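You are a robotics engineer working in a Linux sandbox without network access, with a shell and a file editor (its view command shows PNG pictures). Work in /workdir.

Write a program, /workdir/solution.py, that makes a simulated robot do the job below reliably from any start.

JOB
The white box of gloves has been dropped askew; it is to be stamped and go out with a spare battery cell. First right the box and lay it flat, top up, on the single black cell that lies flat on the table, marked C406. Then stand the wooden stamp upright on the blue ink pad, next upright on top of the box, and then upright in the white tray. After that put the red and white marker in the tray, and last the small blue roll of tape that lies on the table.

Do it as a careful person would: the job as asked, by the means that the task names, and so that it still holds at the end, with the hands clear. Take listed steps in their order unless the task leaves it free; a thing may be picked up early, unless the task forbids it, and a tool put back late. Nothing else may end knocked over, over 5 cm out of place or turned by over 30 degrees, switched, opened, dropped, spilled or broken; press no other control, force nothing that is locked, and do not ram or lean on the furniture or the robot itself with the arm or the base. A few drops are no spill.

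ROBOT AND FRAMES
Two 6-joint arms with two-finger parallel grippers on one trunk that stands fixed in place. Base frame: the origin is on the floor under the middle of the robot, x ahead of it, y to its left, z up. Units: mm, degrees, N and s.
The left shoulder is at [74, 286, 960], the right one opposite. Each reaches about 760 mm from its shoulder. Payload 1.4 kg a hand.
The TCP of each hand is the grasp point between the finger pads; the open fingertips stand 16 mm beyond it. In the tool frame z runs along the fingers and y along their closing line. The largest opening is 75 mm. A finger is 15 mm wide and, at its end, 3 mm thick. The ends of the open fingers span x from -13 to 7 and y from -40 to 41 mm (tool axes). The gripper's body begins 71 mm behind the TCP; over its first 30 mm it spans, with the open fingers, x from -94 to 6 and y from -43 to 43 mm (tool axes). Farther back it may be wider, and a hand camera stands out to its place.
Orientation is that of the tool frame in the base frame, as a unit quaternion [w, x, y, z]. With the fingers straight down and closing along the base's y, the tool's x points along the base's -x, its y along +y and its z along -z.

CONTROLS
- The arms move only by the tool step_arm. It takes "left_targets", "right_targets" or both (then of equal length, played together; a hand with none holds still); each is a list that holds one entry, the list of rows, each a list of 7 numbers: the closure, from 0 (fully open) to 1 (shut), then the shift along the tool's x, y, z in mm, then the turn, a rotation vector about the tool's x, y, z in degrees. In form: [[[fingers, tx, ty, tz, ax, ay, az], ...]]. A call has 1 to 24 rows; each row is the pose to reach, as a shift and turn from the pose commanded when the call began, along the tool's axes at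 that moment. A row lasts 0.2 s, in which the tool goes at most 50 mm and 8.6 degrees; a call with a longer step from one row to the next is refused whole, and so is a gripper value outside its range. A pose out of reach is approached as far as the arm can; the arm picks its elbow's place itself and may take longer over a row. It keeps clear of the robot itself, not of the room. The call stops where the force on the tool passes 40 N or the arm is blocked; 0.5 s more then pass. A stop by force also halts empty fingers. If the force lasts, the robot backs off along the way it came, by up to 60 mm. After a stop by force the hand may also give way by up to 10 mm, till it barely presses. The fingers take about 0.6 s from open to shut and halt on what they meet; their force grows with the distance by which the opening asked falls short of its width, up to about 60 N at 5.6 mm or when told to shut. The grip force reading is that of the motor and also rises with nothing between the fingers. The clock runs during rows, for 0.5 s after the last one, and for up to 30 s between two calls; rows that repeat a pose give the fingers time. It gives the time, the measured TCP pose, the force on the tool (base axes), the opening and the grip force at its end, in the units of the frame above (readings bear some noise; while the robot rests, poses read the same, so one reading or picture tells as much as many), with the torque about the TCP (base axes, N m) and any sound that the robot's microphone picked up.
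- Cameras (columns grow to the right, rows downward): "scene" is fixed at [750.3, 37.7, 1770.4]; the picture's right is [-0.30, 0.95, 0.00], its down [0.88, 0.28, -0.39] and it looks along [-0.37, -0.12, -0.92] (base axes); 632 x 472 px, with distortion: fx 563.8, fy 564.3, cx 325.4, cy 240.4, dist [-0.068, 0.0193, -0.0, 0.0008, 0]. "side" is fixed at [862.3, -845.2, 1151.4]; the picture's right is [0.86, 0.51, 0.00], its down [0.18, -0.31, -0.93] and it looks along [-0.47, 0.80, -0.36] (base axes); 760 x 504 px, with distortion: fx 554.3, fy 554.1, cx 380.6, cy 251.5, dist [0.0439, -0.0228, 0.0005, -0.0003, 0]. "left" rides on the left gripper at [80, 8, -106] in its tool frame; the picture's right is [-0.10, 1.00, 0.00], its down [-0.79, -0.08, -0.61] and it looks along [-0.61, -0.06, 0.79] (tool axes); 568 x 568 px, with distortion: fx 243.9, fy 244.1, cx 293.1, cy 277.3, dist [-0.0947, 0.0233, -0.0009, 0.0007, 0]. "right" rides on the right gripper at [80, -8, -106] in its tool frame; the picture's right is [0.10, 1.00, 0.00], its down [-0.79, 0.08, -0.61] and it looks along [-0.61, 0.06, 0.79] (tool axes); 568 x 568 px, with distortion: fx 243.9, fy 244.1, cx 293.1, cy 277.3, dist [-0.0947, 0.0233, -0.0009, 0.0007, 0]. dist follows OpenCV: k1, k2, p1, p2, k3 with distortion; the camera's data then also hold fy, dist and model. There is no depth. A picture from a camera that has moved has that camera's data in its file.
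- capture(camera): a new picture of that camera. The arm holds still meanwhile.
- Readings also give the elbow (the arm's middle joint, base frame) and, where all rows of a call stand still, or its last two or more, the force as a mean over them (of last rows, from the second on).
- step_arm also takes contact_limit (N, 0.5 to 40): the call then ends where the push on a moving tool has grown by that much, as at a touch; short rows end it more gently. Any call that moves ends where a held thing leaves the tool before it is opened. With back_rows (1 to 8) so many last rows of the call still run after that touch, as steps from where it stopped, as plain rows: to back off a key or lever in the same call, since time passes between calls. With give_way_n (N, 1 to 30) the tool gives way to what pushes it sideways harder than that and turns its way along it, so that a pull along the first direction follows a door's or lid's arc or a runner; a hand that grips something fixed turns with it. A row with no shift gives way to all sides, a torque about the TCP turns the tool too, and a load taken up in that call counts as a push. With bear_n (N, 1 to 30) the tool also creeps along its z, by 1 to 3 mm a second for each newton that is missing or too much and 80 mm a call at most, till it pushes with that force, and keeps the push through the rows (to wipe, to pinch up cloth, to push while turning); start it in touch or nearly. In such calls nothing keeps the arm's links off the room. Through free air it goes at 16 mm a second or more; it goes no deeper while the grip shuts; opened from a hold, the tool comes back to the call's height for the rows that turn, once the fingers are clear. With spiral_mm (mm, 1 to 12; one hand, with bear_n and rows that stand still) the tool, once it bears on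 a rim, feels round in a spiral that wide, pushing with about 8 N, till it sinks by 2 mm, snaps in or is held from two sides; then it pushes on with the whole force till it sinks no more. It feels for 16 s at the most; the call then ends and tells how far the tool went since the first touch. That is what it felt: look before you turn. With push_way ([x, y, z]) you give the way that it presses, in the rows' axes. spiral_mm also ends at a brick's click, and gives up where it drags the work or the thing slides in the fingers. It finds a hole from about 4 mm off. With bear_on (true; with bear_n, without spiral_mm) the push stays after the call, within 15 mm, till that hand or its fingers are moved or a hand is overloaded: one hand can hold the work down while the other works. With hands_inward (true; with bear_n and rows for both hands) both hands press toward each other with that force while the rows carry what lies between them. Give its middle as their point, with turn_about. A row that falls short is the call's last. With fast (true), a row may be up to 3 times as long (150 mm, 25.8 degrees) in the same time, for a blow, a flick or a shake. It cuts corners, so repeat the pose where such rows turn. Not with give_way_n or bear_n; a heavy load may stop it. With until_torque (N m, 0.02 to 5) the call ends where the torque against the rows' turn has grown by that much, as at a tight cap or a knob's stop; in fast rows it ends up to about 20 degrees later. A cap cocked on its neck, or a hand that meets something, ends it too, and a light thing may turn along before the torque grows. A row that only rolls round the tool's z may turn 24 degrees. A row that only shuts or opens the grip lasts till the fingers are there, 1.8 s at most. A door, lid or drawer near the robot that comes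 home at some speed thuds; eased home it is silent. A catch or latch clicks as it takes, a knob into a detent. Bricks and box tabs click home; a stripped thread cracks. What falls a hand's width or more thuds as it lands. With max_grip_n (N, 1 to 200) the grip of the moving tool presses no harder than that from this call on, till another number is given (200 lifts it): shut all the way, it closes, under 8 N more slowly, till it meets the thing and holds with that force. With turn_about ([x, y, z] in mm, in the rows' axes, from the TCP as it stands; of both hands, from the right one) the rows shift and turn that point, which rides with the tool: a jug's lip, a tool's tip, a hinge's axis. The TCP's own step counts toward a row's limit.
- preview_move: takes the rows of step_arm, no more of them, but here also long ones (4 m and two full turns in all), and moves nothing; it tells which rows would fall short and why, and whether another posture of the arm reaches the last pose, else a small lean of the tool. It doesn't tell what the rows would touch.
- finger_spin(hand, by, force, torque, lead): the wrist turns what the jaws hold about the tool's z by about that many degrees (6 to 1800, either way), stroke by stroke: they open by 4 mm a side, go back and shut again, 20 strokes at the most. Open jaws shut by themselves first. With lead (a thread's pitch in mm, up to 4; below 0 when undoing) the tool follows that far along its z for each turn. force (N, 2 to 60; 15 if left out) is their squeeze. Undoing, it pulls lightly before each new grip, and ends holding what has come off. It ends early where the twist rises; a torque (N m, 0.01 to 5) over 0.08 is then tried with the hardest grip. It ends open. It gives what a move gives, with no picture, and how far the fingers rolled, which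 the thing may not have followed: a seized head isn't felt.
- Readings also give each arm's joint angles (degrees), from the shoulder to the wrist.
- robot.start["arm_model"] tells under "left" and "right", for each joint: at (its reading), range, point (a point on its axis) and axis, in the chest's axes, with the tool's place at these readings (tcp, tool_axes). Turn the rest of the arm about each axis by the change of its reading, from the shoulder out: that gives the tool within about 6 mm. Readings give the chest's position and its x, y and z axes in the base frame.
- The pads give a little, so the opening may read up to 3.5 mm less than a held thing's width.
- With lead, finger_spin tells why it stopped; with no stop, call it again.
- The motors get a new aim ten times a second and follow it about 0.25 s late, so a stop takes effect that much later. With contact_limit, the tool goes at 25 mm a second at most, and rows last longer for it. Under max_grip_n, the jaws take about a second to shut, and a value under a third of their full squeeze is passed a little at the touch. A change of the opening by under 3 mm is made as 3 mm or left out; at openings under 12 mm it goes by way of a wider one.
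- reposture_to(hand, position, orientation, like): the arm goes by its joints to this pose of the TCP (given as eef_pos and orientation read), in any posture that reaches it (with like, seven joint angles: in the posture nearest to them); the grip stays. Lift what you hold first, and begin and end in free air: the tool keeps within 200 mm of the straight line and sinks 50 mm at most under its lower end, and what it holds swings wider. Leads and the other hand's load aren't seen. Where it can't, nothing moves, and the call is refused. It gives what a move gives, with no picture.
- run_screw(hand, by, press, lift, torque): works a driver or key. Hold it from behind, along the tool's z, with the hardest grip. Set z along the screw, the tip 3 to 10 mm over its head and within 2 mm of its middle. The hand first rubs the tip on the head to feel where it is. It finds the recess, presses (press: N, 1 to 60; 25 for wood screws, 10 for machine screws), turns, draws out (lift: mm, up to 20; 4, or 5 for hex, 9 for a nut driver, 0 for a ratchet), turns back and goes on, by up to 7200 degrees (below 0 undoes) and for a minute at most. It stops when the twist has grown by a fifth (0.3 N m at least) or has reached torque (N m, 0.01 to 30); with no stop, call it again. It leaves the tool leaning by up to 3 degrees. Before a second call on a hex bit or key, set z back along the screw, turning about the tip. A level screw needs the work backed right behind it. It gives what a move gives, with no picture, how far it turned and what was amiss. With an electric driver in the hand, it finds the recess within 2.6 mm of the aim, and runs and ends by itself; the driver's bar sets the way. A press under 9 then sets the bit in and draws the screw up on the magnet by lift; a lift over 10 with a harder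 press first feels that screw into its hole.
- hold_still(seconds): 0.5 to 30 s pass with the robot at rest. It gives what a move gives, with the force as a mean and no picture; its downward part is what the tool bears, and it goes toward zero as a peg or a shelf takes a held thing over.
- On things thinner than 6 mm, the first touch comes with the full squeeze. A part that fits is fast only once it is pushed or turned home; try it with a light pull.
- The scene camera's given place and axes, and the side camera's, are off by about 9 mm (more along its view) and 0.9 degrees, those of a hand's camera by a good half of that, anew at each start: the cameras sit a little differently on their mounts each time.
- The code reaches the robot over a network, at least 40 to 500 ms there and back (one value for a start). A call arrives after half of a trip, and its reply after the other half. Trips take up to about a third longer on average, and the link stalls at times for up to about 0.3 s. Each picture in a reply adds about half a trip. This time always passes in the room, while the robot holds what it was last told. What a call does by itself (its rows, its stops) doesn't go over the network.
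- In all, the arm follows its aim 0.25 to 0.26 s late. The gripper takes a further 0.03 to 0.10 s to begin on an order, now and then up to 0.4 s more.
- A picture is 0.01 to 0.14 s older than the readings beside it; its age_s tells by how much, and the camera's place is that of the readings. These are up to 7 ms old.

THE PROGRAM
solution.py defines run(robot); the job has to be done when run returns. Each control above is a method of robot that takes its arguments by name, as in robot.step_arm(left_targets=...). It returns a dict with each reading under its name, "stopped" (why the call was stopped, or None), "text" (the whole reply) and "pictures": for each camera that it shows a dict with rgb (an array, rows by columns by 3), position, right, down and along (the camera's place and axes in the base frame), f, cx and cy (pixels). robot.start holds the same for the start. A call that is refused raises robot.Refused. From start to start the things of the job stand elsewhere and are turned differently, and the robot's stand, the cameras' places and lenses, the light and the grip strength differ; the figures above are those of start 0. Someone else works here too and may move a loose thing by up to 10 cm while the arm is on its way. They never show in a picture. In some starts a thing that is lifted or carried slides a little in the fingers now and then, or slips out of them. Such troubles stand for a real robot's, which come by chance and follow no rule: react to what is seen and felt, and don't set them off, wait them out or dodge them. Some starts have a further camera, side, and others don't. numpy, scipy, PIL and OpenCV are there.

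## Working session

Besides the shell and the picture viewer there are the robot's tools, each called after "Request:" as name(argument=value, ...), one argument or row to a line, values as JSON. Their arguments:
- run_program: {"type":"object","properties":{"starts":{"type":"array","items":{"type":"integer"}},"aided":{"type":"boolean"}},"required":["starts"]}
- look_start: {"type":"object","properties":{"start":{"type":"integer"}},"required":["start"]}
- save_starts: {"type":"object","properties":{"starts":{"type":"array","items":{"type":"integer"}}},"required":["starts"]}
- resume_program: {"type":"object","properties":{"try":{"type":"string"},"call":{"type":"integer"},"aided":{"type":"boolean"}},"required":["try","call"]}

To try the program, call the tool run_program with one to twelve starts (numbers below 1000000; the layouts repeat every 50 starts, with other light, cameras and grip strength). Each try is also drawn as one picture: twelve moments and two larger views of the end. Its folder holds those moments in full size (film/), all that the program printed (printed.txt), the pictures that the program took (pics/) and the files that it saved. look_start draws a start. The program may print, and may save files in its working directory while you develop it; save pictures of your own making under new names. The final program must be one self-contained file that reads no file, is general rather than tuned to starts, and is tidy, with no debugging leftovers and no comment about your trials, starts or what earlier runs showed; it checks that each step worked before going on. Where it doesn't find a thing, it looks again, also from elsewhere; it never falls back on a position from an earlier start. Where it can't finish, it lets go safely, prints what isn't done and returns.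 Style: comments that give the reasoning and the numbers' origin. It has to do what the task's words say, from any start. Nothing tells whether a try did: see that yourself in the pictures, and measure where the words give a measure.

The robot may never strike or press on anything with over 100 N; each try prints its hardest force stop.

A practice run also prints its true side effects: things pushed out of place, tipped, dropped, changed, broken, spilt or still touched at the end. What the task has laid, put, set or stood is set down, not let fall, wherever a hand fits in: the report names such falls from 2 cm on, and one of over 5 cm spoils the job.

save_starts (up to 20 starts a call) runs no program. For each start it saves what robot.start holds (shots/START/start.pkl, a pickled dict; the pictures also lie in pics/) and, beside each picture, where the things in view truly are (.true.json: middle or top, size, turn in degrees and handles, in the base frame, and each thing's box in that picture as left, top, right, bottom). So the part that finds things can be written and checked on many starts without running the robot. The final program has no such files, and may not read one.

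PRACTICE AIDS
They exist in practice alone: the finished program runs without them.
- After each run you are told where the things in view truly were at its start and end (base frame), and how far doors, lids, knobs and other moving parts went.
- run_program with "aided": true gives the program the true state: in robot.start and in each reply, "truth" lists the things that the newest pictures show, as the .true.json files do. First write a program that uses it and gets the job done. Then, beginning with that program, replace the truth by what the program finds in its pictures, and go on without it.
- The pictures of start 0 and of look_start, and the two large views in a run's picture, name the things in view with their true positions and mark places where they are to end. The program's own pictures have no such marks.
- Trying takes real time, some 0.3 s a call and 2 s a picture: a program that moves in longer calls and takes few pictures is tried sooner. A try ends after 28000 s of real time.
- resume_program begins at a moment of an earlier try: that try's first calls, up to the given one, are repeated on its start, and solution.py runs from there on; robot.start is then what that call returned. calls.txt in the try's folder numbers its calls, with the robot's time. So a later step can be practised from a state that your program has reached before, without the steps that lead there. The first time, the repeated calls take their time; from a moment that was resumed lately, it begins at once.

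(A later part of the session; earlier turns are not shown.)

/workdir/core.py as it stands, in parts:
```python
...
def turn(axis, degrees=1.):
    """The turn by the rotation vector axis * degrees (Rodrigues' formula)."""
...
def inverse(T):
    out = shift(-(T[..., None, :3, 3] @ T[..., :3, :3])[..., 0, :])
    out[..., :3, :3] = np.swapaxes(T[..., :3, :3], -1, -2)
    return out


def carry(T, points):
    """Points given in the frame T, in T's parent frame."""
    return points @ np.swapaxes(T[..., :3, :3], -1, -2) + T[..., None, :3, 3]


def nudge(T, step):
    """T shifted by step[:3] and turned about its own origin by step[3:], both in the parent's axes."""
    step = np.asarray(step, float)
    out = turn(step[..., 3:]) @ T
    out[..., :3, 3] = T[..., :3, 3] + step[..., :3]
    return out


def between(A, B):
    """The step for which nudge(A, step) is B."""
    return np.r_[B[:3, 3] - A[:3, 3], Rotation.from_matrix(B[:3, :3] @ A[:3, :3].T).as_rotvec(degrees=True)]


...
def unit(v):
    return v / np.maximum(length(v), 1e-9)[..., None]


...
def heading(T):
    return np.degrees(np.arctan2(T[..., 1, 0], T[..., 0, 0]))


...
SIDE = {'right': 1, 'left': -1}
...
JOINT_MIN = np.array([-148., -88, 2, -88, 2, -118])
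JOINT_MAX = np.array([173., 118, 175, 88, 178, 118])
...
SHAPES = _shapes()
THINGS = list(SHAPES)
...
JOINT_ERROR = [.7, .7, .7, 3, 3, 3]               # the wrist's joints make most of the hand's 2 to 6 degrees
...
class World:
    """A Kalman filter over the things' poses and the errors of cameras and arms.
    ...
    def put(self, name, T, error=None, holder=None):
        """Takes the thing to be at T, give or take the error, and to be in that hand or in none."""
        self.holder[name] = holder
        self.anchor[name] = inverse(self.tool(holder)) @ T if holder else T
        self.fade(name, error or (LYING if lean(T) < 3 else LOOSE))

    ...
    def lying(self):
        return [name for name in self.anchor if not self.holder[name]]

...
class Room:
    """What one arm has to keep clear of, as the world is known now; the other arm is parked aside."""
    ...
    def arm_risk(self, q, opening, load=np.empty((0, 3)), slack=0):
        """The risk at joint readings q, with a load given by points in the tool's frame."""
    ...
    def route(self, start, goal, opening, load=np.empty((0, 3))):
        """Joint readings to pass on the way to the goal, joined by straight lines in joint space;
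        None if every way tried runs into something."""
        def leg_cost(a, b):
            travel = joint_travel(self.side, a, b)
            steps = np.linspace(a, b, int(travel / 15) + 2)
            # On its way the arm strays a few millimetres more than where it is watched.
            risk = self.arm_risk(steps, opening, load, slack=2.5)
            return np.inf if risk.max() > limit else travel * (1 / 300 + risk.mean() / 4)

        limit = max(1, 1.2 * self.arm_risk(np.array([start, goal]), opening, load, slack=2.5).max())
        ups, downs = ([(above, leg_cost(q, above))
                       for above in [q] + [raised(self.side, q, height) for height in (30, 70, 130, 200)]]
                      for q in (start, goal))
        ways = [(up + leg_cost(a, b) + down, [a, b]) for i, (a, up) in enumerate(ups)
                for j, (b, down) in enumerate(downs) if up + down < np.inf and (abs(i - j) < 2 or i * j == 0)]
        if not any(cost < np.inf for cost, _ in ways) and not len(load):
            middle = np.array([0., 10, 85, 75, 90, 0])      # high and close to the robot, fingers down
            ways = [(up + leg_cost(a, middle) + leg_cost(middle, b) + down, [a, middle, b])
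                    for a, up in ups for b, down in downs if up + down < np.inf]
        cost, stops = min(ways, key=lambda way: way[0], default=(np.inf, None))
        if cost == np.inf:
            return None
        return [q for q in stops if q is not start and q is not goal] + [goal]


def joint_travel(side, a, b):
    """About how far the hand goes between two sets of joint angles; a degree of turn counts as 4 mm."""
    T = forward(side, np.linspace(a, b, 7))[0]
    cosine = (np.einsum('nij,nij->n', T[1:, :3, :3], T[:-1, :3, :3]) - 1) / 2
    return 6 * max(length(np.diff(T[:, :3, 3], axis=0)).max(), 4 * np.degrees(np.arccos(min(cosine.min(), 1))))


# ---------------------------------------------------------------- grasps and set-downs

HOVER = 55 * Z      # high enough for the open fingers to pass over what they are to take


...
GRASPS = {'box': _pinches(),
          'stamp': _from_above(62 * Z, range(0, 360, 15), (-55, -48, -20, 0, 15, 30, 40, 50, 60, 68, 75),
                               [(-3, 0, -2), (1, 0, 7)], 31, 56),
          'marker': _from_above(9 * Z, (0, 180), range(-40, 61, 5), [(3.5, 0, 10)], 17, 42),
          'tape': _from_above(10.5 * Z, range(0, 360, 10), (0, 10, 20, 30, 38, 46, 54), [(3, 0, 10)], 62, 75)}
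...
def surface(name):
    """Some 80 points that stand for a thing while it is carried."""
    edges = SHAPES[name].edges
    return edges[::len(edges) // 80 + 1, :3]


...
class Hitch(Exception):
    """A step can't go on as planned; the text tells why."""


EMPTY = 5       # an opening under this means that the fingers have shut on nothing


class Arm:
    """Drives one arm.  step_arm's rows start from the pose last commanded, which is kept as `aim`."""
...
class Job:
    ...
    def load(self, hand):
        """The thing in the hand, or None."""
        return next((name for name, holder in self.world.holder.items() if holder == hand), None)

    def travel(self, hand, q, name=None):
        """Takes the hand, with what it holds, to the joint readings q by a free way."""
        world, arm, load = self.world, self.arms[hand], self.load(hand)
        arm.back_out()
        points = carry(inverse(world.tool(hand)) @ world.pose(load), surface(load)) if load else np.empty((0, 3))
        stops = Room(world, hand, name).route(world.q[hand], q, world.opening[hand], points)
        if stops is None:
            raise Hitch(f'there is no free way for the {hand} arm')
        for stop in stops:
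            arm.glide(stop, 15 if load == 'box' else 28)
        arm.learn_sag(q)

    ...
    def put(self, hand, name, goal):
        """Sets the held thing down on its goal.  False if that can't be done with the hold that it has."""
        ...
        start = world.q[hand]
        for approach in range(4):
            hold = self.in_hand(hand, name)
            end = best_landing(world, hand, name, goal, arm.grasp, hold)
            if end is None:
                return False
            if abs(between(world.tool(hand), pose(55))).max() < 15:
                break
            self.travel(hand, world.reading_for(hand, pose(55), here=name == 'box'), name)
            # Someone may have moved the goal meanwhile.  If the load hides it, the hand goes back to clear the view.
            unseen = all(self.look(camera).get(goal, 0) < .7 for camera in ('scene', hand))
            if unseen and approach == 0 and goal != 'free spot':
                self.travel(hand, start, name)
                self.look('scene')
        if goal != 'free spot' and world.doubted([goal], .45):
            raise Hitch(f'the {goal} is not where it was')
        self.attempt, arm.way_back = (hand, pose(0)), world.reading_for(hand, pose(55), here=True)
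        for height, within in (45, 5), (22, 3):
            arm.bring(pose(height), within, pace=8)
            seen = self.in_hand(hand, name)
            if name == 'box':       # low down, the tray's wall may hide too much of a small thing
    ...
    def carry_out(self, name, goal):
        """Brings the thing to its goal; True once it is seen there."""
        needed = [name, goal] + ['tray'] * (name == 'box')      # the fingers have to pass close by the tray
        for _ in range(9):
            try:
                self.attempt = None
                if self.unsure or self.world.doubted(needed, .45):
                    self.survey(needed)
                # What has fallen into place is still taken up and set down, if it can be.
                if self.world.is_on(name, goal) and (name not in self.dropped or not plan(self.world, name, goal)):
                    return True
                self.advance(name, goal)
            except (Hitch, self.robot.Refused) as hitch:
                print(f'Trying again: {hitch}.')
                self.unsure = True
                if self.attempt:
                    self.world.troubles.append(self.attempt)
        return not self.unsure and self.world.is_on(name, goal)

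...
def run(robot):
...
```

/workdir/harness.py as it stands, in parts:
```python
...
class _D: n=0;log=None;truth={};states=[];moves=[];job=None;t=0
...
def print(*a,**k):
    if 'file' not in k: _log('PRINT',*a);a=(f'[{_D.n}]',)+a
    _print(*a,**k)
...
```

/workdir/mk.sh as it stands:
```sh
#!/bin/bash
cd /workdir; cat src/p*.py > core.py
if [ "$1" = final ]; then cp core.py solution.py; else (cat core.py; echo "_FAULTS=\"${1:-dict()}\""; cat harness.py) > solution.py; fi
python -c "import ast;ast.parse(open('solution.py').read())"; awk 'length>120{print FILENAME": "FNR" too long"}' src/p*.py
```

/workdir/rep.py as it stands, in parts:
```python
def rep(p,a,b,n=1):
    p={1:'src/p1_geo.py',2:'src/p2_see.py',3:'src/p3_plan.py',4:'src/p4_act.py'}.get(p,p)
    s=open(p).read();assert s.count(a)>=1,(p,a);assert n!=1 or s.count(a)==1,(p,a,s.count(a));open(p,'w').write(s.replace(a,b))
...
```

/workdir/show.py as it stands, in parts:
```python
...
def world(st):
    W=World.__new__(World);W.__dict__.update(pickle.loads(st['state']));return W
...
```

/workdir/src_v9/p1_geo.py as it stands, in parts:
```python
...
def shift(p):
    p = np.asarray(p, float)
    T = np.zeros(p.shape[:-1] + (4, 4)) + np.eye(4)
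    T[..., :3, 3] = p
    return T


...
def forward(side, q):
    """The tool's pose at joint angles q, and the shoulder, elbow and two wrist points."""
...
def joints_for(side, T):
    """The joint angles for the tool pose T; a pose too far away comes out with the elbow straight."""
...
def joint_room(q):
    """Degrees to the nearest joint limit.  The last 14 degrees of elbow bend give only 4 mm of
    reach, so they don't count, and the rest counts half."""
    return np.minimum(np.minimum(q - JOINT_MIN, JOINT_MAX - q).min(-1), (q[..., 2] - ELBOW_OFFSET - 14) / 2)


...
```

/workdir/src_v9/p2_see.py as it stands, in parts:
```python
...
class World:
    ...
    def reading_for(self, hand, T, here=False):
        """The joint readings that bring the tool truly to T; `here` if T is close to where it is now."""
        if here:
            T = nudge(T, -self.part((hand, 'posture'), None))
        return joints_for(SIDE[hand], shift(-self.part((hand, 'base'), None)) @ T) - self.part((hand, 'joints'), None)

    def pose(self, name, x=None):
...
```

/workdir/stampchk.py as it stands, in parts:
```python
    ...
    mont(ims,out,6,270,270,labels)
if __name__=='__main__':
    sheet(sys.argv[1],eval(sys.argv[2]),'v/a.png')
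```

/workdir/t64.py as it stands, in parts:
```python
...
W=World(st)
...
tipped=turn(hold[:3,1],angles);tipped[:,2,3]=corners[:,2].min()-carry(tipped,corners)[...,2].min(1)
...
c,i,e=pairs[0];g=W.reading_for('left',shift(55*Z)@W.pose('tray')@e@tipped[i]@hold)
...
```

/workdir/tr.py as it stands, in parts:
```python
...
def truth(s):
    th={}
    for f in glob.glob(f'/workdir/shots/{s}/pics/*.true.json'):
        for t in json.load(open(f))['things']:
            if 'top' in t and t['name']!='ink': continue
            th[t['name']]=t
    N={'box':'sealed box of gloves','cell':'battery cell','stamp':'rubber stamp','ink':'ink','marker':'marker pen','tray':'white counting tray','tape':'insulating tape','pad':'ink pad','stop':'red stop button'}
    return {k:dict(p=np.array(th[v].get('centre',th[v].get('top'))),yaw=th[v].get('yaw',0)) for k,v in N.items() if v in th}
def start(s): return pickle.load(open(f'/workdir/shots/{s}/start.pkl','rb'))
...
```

```bash
cd /workdir && export OMP_NUM_THREADS=1 OPENBLAS_NUM_THREADS=1 && nproc && cat rep.py && python - <<'E'
from rep import *
rep(3,'''        return [q for q in stops if q is not start and q is not goal] + [goal]
''','''        return [q for q in stops if q is not start and q is not goal] + [goal]

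    def detour(self, start, goal, opening, load):
        """A route that begins or ends with a step aside, or None.  The hand can't go straight up
        where its camera is under the edge of the robot's shelf; 50 mm is more than that camera's width."""
        for step in 50 * np.array([X, Y, -Y, -X]) + 10 * Z:
            for end in start, goal:
                aside = joints_for(self.side, shift(step) @ forward(self.side, end)[0])
                if joint_room(aside).min() > 1.5 and self.arm_risk(aside[None], opening, load, slack=2.5)[0] < 1:
                    legs = self.route(start, aside, opening, load), self.route(aside, goal, opening, load)
                    if all(legs):
                        return legs[0] + legs[1]
        return None
''')
rep(4,'''    """A step can't go on as planned; the text tells why."""

''','''    """A step can't go on as planned; the text tells why."""


class NoWay(Hitch):
    """No free way leads to where the hand is to go; nothing has moved."""

''')
rep(4,'''        stops = Room(world, hand, name).route(world.q[hand], q, world.opening[hand], points)
        if stops is None:
            raise Hitch(f'there is no free way for the {hand} arm')
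''','''        room, trip = Room(world, hand, name), (world.q[hand], q, world.opening[hand], points)
        stops = room.route(*trip) or room.detour(*trip)
        if stops is None:
            raise NoWay(f'there is no free way for the {hand} arm')
''')
rep(4,'''            self.travel(hand, world.reading_for(hand, pose(55), here=name == 'box'), name)
''','''            try:
                self.travel(hand, world.reading_for(hand, pose(55), here=name == 'box'), name)
            except NoWay:
                return False
''')
E
./mk.sh final; sed -n 132,137p src/p1_geo.py; grep -n "JOINT_ERROR =\|BASE_ERROR =\|POSTURE_ERROR =\|GRIPPED =" src/p2_see.py; grep -n "def is_on" -A22 src/p2_see.py; grep -n "def doubted" -A5 src/p2_see.py; cat tr.py | head -30
cat >> t64.py <<'E'
print('-- with errors of the arm, as the filter may estimate them')
rng=np.random.default_rng(1);bad=fixed=0
for t in range(60):
    W.x[W.slot['left','joints']]=rng.normal(size=6)*.5;W.x[W.slot['left','base']]=rng.normal(size=3)*3
    R=Room(W,'left','marker');g=W.reading_for('left',shift(55*Z)@W.pose('tray')@e@tipped[i]@hold)
    if R.route(q,g,15,load) is None:
        bad+=1;fixed+=R.detour(q,g,15,load) is not None
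print('no route',bad,'detour found',fixed)
E
python t64.py | tail -2
```

```text
1
def rep(p,a,b,n=1):
    p={1:'src/p1_geo.py',2:'src/p2_see.py',3:'src/p3_plan.py',4:'src/p4_act.py'}.get(p,p)
    s=open(p).read();assert s.count(a)>=1,(p,a);assert n!=1 or s.count(a)==1,(p,a,s.count(a));open(p,'w').write(s.replace(a,b))
def span(p,a,b,new):
    p={1:'src/p1_geo.py',2:'src/p2_see.py',3:'src/p3_plan.py',4:'src/p4_act.py'}.get(p,p)
    s=open(p).read();i=s.index(a);j=s.index(b,i) if b else len(s);open(p,'w').write(s[:i]+new+s[j:])

def joint_room(q):
    """Degrees to the nearest joint limit.  The last 14 degrees of elbow bend give only 4 mm of
    reach, so they don't count, and the rest counts half."""
    return np.minimum(np.minimum(q - JOINT_MIN, JOINT_MAX - q).min(-1), (q[..., 2] - ELBOW_OFFSET - 14) / 2)

94:JOINT_ERROR = [.7, .7, .7, 3, 3, 3]               # the wrist's joints make most of the hand's 2 to 6 degrees
95:BASE_ERROR = [5, 5, 5]
96:POSTURE_ERROR = np.array([2.5, 2.5, 2.5, .6, .6, .6])   # what these leave over; it is new after 30 degrees of travel
101:GRIPPED = [1.5, 1, 1.5, 2, 2, 1.5]                # in the tool's frame, just after the fingers have shut
210:    def is_on(self, name, goal):
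211-        if self.holder.get(name) or self.doubted([name, goal], .45):
212-            return False
213-        local = inverse(self.pose(goal)) @ self.pose(name)
214-        half_x, half_y = {'cell': (50, 40), 'pad': (25, 16), 'box': (75, 40), 'tray': (88, 63)}[goal]
215-        return (abs(local[:3, 3] - rest_height(name, goal) * Z) < (half_x, half_y, 7)).all() and lean(local) < 8
216-
217-    def balls(self, hand):
218-        centres, radii = arm_balls(SIDE[hand], self.q[hand] + self.part((hand, 'joints'), None))
219-        return centres + self.part((hand, 'base'), None), radii
220-
221-    # -- fitting outlines
222-
223-    def unhidden(self, name, eye, points, outside):
224-        """Which of the points beside a thing's outline the eye sees past the robot and the things.
225-        The thing itself can only hide those that are marked as `outside`."""
226-        free = np.ones(len(points), bool)
227-        for other in list(self.anchor) + FINGERS:
228-            local = carry(inverse(self.pose(other)), np.vstack([eye, points]))
229-            for solid in SHAPES[other].solids if other != name or SHAPES[name].plain else ():
230-                entry = solid.entry(local[0], local[1:])
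231-                if other == name:
232-                    free &= np.isinf(entry) | ~outside
207:    def doubted(self, names=THINGS, trust=.65):
208-        return [name for name in names if self.trust[name] < trust]
209-
210-    def is_on(self, name, goal):
211-        if self.holder.get(name) or self.doubted([name, goal], .45):
212-            return False
import json,glob,os,pickle,numpy as np
def truth(s):
    th={}
    for f in glob.glob(f'/workdir/shots/{s}/pics/*.true.json'):
        for t in json.load(open(f))['things']:
            if 'top' in t and t['name']!='ink': continue
            th[t['name']]=t
    N={'box':'sealed box of gloves','cell':'battery cell','stamp':'rubber stamp','ink':'ink','marker':'marker pen','tray':'white counting tray','tape':'insulating tape','pad':'ink pad','stop':'red stop button'}
    return {k:dict(p=np.array(th[v].get('centre',th[v].get('top'))),yaw=th[v].get('yaw',0)) for k,v in N.items() if v in th}
def start(s): return pickle.load(open(f'/workdir/shots/{s}/start.pkl','rb'))
S=sorted(int(x) for x in os.listdir('/workdir/shots'))
-- with errors of the arm, as the filter may estimate them
no route 5 detour found 5
```

View /workdir/runs/052_start9327/film.png

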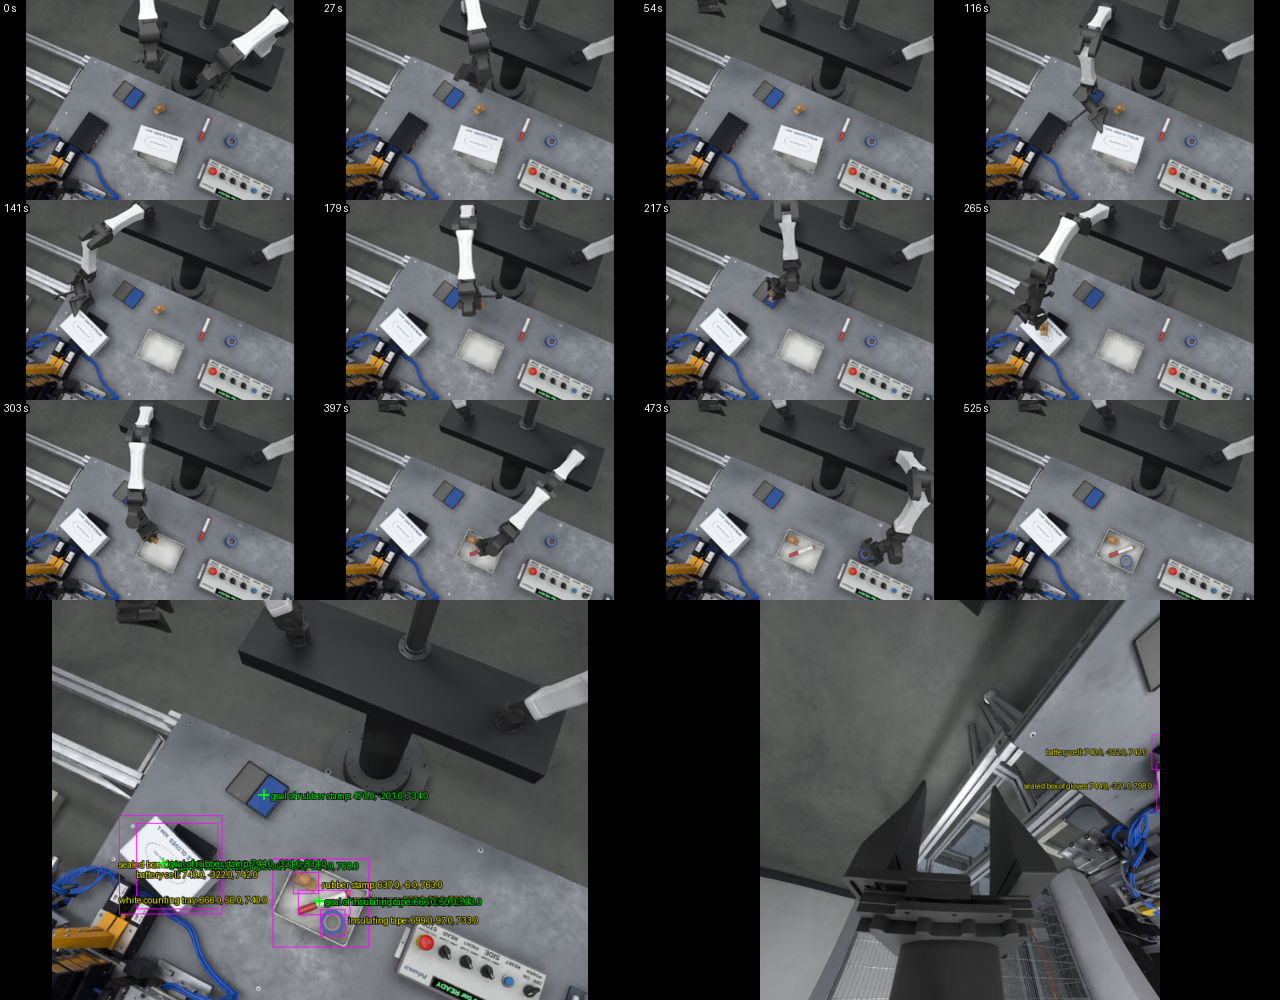

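```bash
cd /workdir && export OMP_NUM_THREADS=1 OPENBLAS_NUM_THREADS=1 && grep -ln "World(" *.py | tr '\n' ' '; echo; python - <<'E'
from core import *
import json,glob,pickle
np.set_printoptions(precision=2,suppress=True)
print({k:(SHAPES[k].corners.min(0),SHAPES[k].corners.max(0)) for k in ('pad','box','console','tray')})
for t in json.load(open(glob.glob('shots/37/pics/*scene*.true.json')[0]))['things']:
    if 'gloves' in t['name']: print(t)
f=sorted(glob.glob('runs/0[34]*/states.pkl'))[-1];S,_=pickle.load(open(f,'rb'));print(f)
s=[s for s in S if s['cam']=='plan'][0];W=World.__new__(World);W.__dict__=pickle.loads(s['state'])
print(inverse(W.pose('tray'))@W.pose('box'),heading(W.pose('tray')),heading(W.pose('console')),W.pose('console')[:3,3])
print(len(glob.glob('runs/0*/states.pkl')),sorted({int(f.split('start')[1].split('/')[0])%50 for f in glob.glob('runs/0[234]*/states.pkl')}))
E
```

```text
core.py e6.py final_candidate_1.py final_candidate_2.py final_candidate_3.py solution.py t2.py t22.py t26.py t27.py t28.py t3.py t4.py t5.py t53.py t56.py t6.py t60.py t64.py t8.py t9.py 
{'pad': (array([-54. , -35.5,   0. ]), array([ 54., 108.,  16.])), 'box': (array([-107.,  -61.,    0.]), array([107.,  61.,  66.])), 'console': (array([-54., -47.,   0.]), array([ 93., 323.,  79.])), 'tray': (array([-100.,  -75.,    0.]), array([100.,  75.,  40.]))}
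{'name': 'sealed box of gloves', 'centre': [499.0, 127.0, 793.0], 'size': [214.0, 122.0, 66.0], 'yaw': -83.0, 'tilt': 0, 'foot_top_z': [760.0, 826.0], 'box': [227, 264, 357, 386]}
runs/049_start7196/states.pkl
[[  0.99  -0.13   0.   -20.46]
 [  0.13   0.99   0.01  22.09]
 [ -0.    -0.01   1.    39.94]
 [  0.     0.     0.     1.  ]] 90.26567485384854 0.16367421380479288 [604.28 367.37 720.04]
175 [0, 1, 2, 3, 4, 5, 6, 7, 8, 9, 10, 11, 12, 13, 14, 15, 16, 17, 18, 19, 20, 21, 22, 23, 24, 25, 26, 27, 28, 29, 30, 31, 32, 33, 34, 35, 36, 37, 38, 39, 41, 42, 46, 49]
```

```bash
cd /workdir && export OMP_NUM_THREADS=1 OPENBLAS_NUM_THREADS=1 && cat > mock.py <<'E'
# the job's logic on a kinematic stand-in with perfect sight: finds dead ends of the planning
import sys,time,io,contextlib,traceback
import core
from core import *
import tr
class Robot:
    class Refused(Exception): pass
    def hold_still(s,**k): return None
def pts(W,n): return carry(W.pose(n),np.vstack([surface(n),SHAPES[n].corners]))[:,:2]
def jiggle(W,n,rng,far,spin,gap=18):
    T=W.pose(n);O=[pts(W,o) for o in W.lying() if o!=n]
    for _ in range(200):
        N=shift(np.r_[unit(rng.normal(size=2))*rng.uniform(0,far),0])@T@turn(Z,rng.uniform(-spin,spin))
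        P=carry(N,surface(n))[:,:2];ok=True
        for o in O:
            h=ConvexHull(o).equations
            if ((P@h[:,:2].T+h[:,2]).max(1)<gap).any(): ok=False
        if ok and P[:,0].min()>W.near and N[0,3]<max(T[0,3],520): W.put(n,N);return
def one(s,seed):
    rng=np.random.default_rng(seed*50+s);R=Robot();R.start=tr.start(s);t=tr.truth(s)
    job=Job(R);W=job.world;W.read=lambda r:None;W.fade=lambda key,*a,**k:None
    for n,k,z in (('box','box',760),('cell','cell',720),('stamp','stamp',720),('pad','ink',720),('tray','tray',720),('marker','marker',720),('tape','tape',720),('console','stop',720)):
        if k in t: W.put(n,shift(np.r_[t[k]['p'][:2],z])@turn(Z,t[k]['yaw'] if n!='console' else 0))
    W.near=min(pts(W,n)[:,0].min() for n in ('stamp','marker','tape','pad'));W.near=min(W.near,t['tray']['p'][0]-300)
    for h in SIDE:
        W.x[W.slot[h,'joints']]=rng.normal(size=6)*np.array(JOINT_ERROR)*.7;W.x[W.slot[h,'base']]=rng.normal(size=3)*3
    if seed:
        for n,far in (('pad',40),('stamp',60),('marker',60),('tape',60),('cell',25)): jiggle(W,n,rng,far,180)
    log=[]
    def look(cam,seek=()):
        W.trust=dict.fromkeys(THINGS,1.);return dict(W.trust)
    job.look=look
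    for h,A in job.arms.items():
        def glide(q,pace,h=h):
            W.q[h]=np.clip(q+rng.normal(size=6)*(.25 if pace>12 else .08),JOINT_MIN+1,JOINT_MAX-1)
            return between(*forward(SIDE[h],np.array([q,W.q[h]]))[0])
        def fingers(o,h=h): W.opening[h]=o or GRASPS[job.now].width-1.5
        A.glide=glide;A.set_fingers=fingers;A.touch_down=lambda T,A=A,h=h:A.glide(W.reading_for(h,T,here=True),4)
    take=job.take
    def tk(hand,name,index):
        job.now=name;take(hand,name,index);log.append(name[:3]+hand[0])
        e=rng.normal(size=6)*[1.2,0,1.2,0,2,0]
        if name=='box': e=e*[1,0,1,0,.5,0]
        W.anchor[name]=nudge(np.eye(4),e)@W.anchor[name]
    job.take=tk
    co=job.carry_out;moved=set()
    def carry_out(name,goal):
        if name!='box' and name not in moved and rng.random()<.5: jiggle(W,name,rng,100,25)
        moved.add(name);return co(name,goal)
    job.carry_out=carry_out
    det=Room.detour
    def detour(*a):
        r=det(*a);log.append('DETOUR' if r else 'NODETOUR');return r
    Room.detour=detour;J=core.Job;core.Job=lambda r:job
    out=io.StringIO();t0=time.process_time()
    try:
        with contextlib.redirect_stdout(out): core.run(R)
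    except Exception: out.write(traceback.format_exc())
    finally: Room.detour=det;core.Job=J
    print(s,seed,'%.0fs'%(time.process_time()-t0),' '.join(log),'|',out.getvalue().replace('Trying again: ','').replace('\n',' '),flush=True)
    return job
if __name__=='__main__':
    for s,seed in eval(sys.argv[1]): one(s,seed)
E
timeout 500 python mock.py "[(37,0),(37,1),(5,1),(24,1),(41,0)]"
```

```text
37 0 12s boxr star star star marl tapl | 
37 1 19s stal boxr stal star star marl tapl | 
5 1 26s stal marr boxl stal star star marl tapr | 
24 1 42s stal marl boxl star star star marl tapl | 
41 0 62s boxr star star star marr tapr | 
```

```bash
cd /workdir && export OMP_NUM_THREADS=1 OPENBLAS_NUM_THREADS=1 && python mock.py "[(s,k) for k in (1,2,3) for s in range(50)]" > mock1.txt 2>&1
```

```text
Still running in the background as job /tmp/bash_jobs.1000/769c1851b2bc (pid 15548).
```

```bash
sleep 570; cd /workdir; wc -l mock1.txt; grep -v '| $' mock1.txt | cut -c1-420; grep -c DETOUR mock1.txt
```

```text
45 mock1.txt
0
```

```bash
sleep 575; cd /workdir; wc -l mock1.txt
```

```text
60 mock1.txt
```

```bash
sleep 575; cd /workdir; wc -l mock1.txt
```

```text
72 mock1.txt
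```

```bash
sleep 575; cd /workdir; wc -l mock1.txt; grep -v '| $' mock1.txt | cut -c1-420; grep DETOUR mock1.txt
```

```text
88 mock1.txt
```

```bash
cd /workdir && cat >> harness.py <<'E'
_travel=Job.travel
def _trv(J,hand,q,name=None):
    load=J.load(hand)
    if load and _D.faults.get('noway_'+load):
        _D.faults['noway_'+load]-=1;print('forced no way',load);raise NoWay('forced')
    if load and _D.faults.get('detour_'+load):
        _D.faults['detour_'+load]-=1;r=Room.route;print('forced detour',load)
        def once(*a): Room.route=r
        Room.route=once
    _travel(J,hand,q,name)
Job.travel=_trv
E
cp core.py core_mock_copy.py; ./mk.sh "dict(detour_marker=1,detour_stamp=2,noway_tape=1)"
```

```text
(no output)
```

Request:
run_program(
  starts=[9337,9308],
  aided=true,
)

```text
start 9337: the program ran to its end; ended at 529 s after 263 calls; force stops 0; side effects: none; picture: runs/053_start9337/film.png
truly, at the start (base frame, mm): sealed box of gloves middle [499.0, 127.0, 793.0], turned -83.0 degrees; battery cell middle [643.0, -139.0, 742.0], turned 91.0 degrees; rubber stamp middle [395.0, -29.0, 759.0], turned -175.0 degrees; ink top [385.0, -146.0, 734.0], turned -137.0 degrees; white counting tray top [520.0, 147.0, 723.0], turned -90.0 degrees; marker pen middle [326.0, 38.0, 729.0], turned -172.0 degrees; white counting tray middle [520.0, 147.0, 740.0], turned -90.0 degrees; insulating tape middle [358.0, 438.0, 729.0], turned 34.0 degrees; red stop button middle [551.0, 318.0, 791.0], slid to 0.0 (shut 0.0, open 8.0); ink pad middle [410.0, -173.0, 728.0], turned -137.0 degrees; rear clamp switch middle [551.0, 373.0, 777.0], turned to 0.0 degrees (shut 0.0, open 90.0); front clamp switch middle [551.0, 427.0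, 777.0], turned to 0.0 degrees (shut 0.0, open 90.0); side clamp switch middle [551.0, 482.0, 777.0], turned to 0.0 degrees (shut 0.0, open 90.0); blue reset button middle [551.0, 536.0, 771.0], slid to -0.0 (shut 0.0, open 4.0)
truly, at the end (base frame, mm): sealed box of gloves middle [643.0, -138.0, 798.0], turned -117.0 degrees; battery cell middle [643.0, -139.0, 742.0], turned 91.0 degrees; rubber stamp middle [499.0, 90.0, 763.0], turned -45.0 degrees; ink top [385.0, -146.0, 734.0], turned -137.0 degrees; white counting tray top [520.0, 147.0, 723.0], turned -90.0 degrees; marker pen middle [517.0, 157.0, 733.0], turned 136.0 degrees; white counting tray middle [520.0, 147.0, 740.0], turned -90.0 degrees; insulating tape middle [555.0, 193.0, 733.0], turned -24.0 degrees; console power switch middle [551.0, 591.0, 777.0], turned to 90.0 degrees (shut 0.0, open 90.0); blue reset button middle [551.0, 536.0, 771.0], slid to -0.0 (shut 0.0, open 4.0); side clamp switch middle [551.0, 482.0, 777.0], turned to 0.0 degrees (shut 0.0, open 90.0); front clamp switch middle [551.0, 427.0, 777.0], turned to 0.0 degrees (shut 0.0, open 90.0); rear clamp switch middle [551.0, 373.0, 777.0], turned to 0.0 degrees (shut 0.0, open 90.0)
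truly, parts that move: red stop button slides from 0 (shut) to 8 (open) mm: 0 at the start, 0 to 0 on the way, 0 at the end; rear clamp switch turns from 0 (shut) to 90 (open) degrees: 0 at the start, 0 to 0 on the way, 0 at the end; front clamp switch turns from 0 (shut) to 90 (open) degrees: 0 at the start, 0 to 0 on the way, 0 at the end; side clamp switch turns from 0 (shut) to 90 (open) degrees: 0 at the start, 0 to 0 on the way, 0 at the end; blue reset button slides from 0 (shut) to 4 (open) mm: -0 at the start, -0 to -0 on the way, -0 at the end; console power switch turns from 0 (shut) to 90 (open) degrees: 90 at the start, 90 to 90 on the way, 90 at the end; tall yellow clamp slides from 0 (shut) to 20 (open) mm: 0 at the start, 0 to 0 on the way, 0 at the end; short yellow clamp slides from 0 (shut) to 20 (open) mm: 0 at the start, 0 to 0 on the way, 0 at the end
[69] forced detour stamp
[100] forced detour stamp
[167] forced detour marker
[199] forced no way tape
[220] Trying again: the tape could not be set on the tray as it was held.
[263] end t 529 cpu 158

start 9308: the program ran to its end; ended at 619 s after 300 calls; force stops 0; side effects: none; picture: runs/053_start9308/film.png
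truly, at the start (base frame, mm): sealed box of gloves middle [499.0, -79.0, 793.0], turned -83.0 degrees; battery cell middle [636.0, -343.0, 742.0], turned 83.0 degrees; rubber stamp middle [375.0, -271.0, 759.0], turned -7.0 degrees; ink top [449.0, -385.0, 734.0], turned 150.0 degrees; marker pen middle [357.0, -107.0, 729.0], turned -174.0 degrees; white counting tray middle [520.0, -59.0, 740.0], turned -90.0 degrees; insulating tape middle [291.0, 171.0, 729.0], turned 132.0 degrees; ink pad middle [431.0, -416.0, 728.0], turned 150.0 degrees
truly, at the end (base frame, mm): sealed box of gloves middle [638.0, -361.0, 798.0], turned -107.0 degrees; battery cell middle [636.0, -343.0, 742.0], turned 83.0 degrees; rubber stamp middle [499.0, -117.0, 763.0], turned 135.0 degrees; ink top [449.0, -385.0, 734.0], turned 150.0 degrees; white counting tray top [520.0, -59.0, 723.0], turned -90.0 degrees; marker pen middle [515.0, -52.0, 733.0], turned -45.0 degrees; white counting tray middle [520.0, -59.0, 740.0], turned -90.0 degrees; insulating tape middle [545.0, -10.0, 733.0], turned 134.0 degrees; ink pad middle [431.0, -416.0, 728.0], turned 150.0 degrees; blue reset button middle [551.0, 536.0, 771.0], slid to -0.0 (shut 0.0, open 4.0); side clamp switch middle [551.0, 482.0, 777.0], turned to 0.0 degrees (shut 0.0, open 90.0); front clamp switch middle [551.0, 427.0, 777.0], turned to 0.0 degrees (shut 0.0, open 90.0)
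truly, parts that move: blue reset button slides from 0 (shut) to 4 (open) mm: -0 at the start, -0 to -0 on the way, -0 at the end; side clamp switch turns from 0 (shut) to 90 (open) degrees: 0 at the start, 0 to 0 on the way, 0 at the end; front clamp switch turns from 0 (shut) to 90 (open) degrees: 0 at the start, 0 to 0 on the way, 0 at the end; rear clamp switch turns from 0 (shut) to 90 (open) degrees: 0 at the start, 0 to 0 on the way, 0 at the end; red stop button slides from 0 (shut) to 8 (open) mm: 0 at the start, 0 to 0 on the way, 0 at the end; console power switch turns from 0 (shut) to 90 (open) degrees: 90 at the start, 90 to 90 on the way, 90 at the end; tall yellow clamp slides from 0 (shut) to 20 (open) mm: 0 at the start, 0 to 0 on the way, 0 at the end; short yellow clamp slides from 0 (shut) to 20 (open) mm: 0 at the start, 0 to 0 on the way, 0 at the end
[35] forced detour stamp
[114] forced detour stamp
[208] forced detour marker
[240] forced no way tape
[256] Trying again: the tape could not be set on the tray as it was held.
[300] end t 619 cpu 208
```

```bash
cd /workdir; ./mk.sh final; rm core_mock_copy.py; cp -r src src_v10; sleep 560; wc -l mock1.txt; grep -v '| $' mock1.txt | cut -c1-420; grep DETOUR mock1.txt
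```

```text
129 mock1.txt
```

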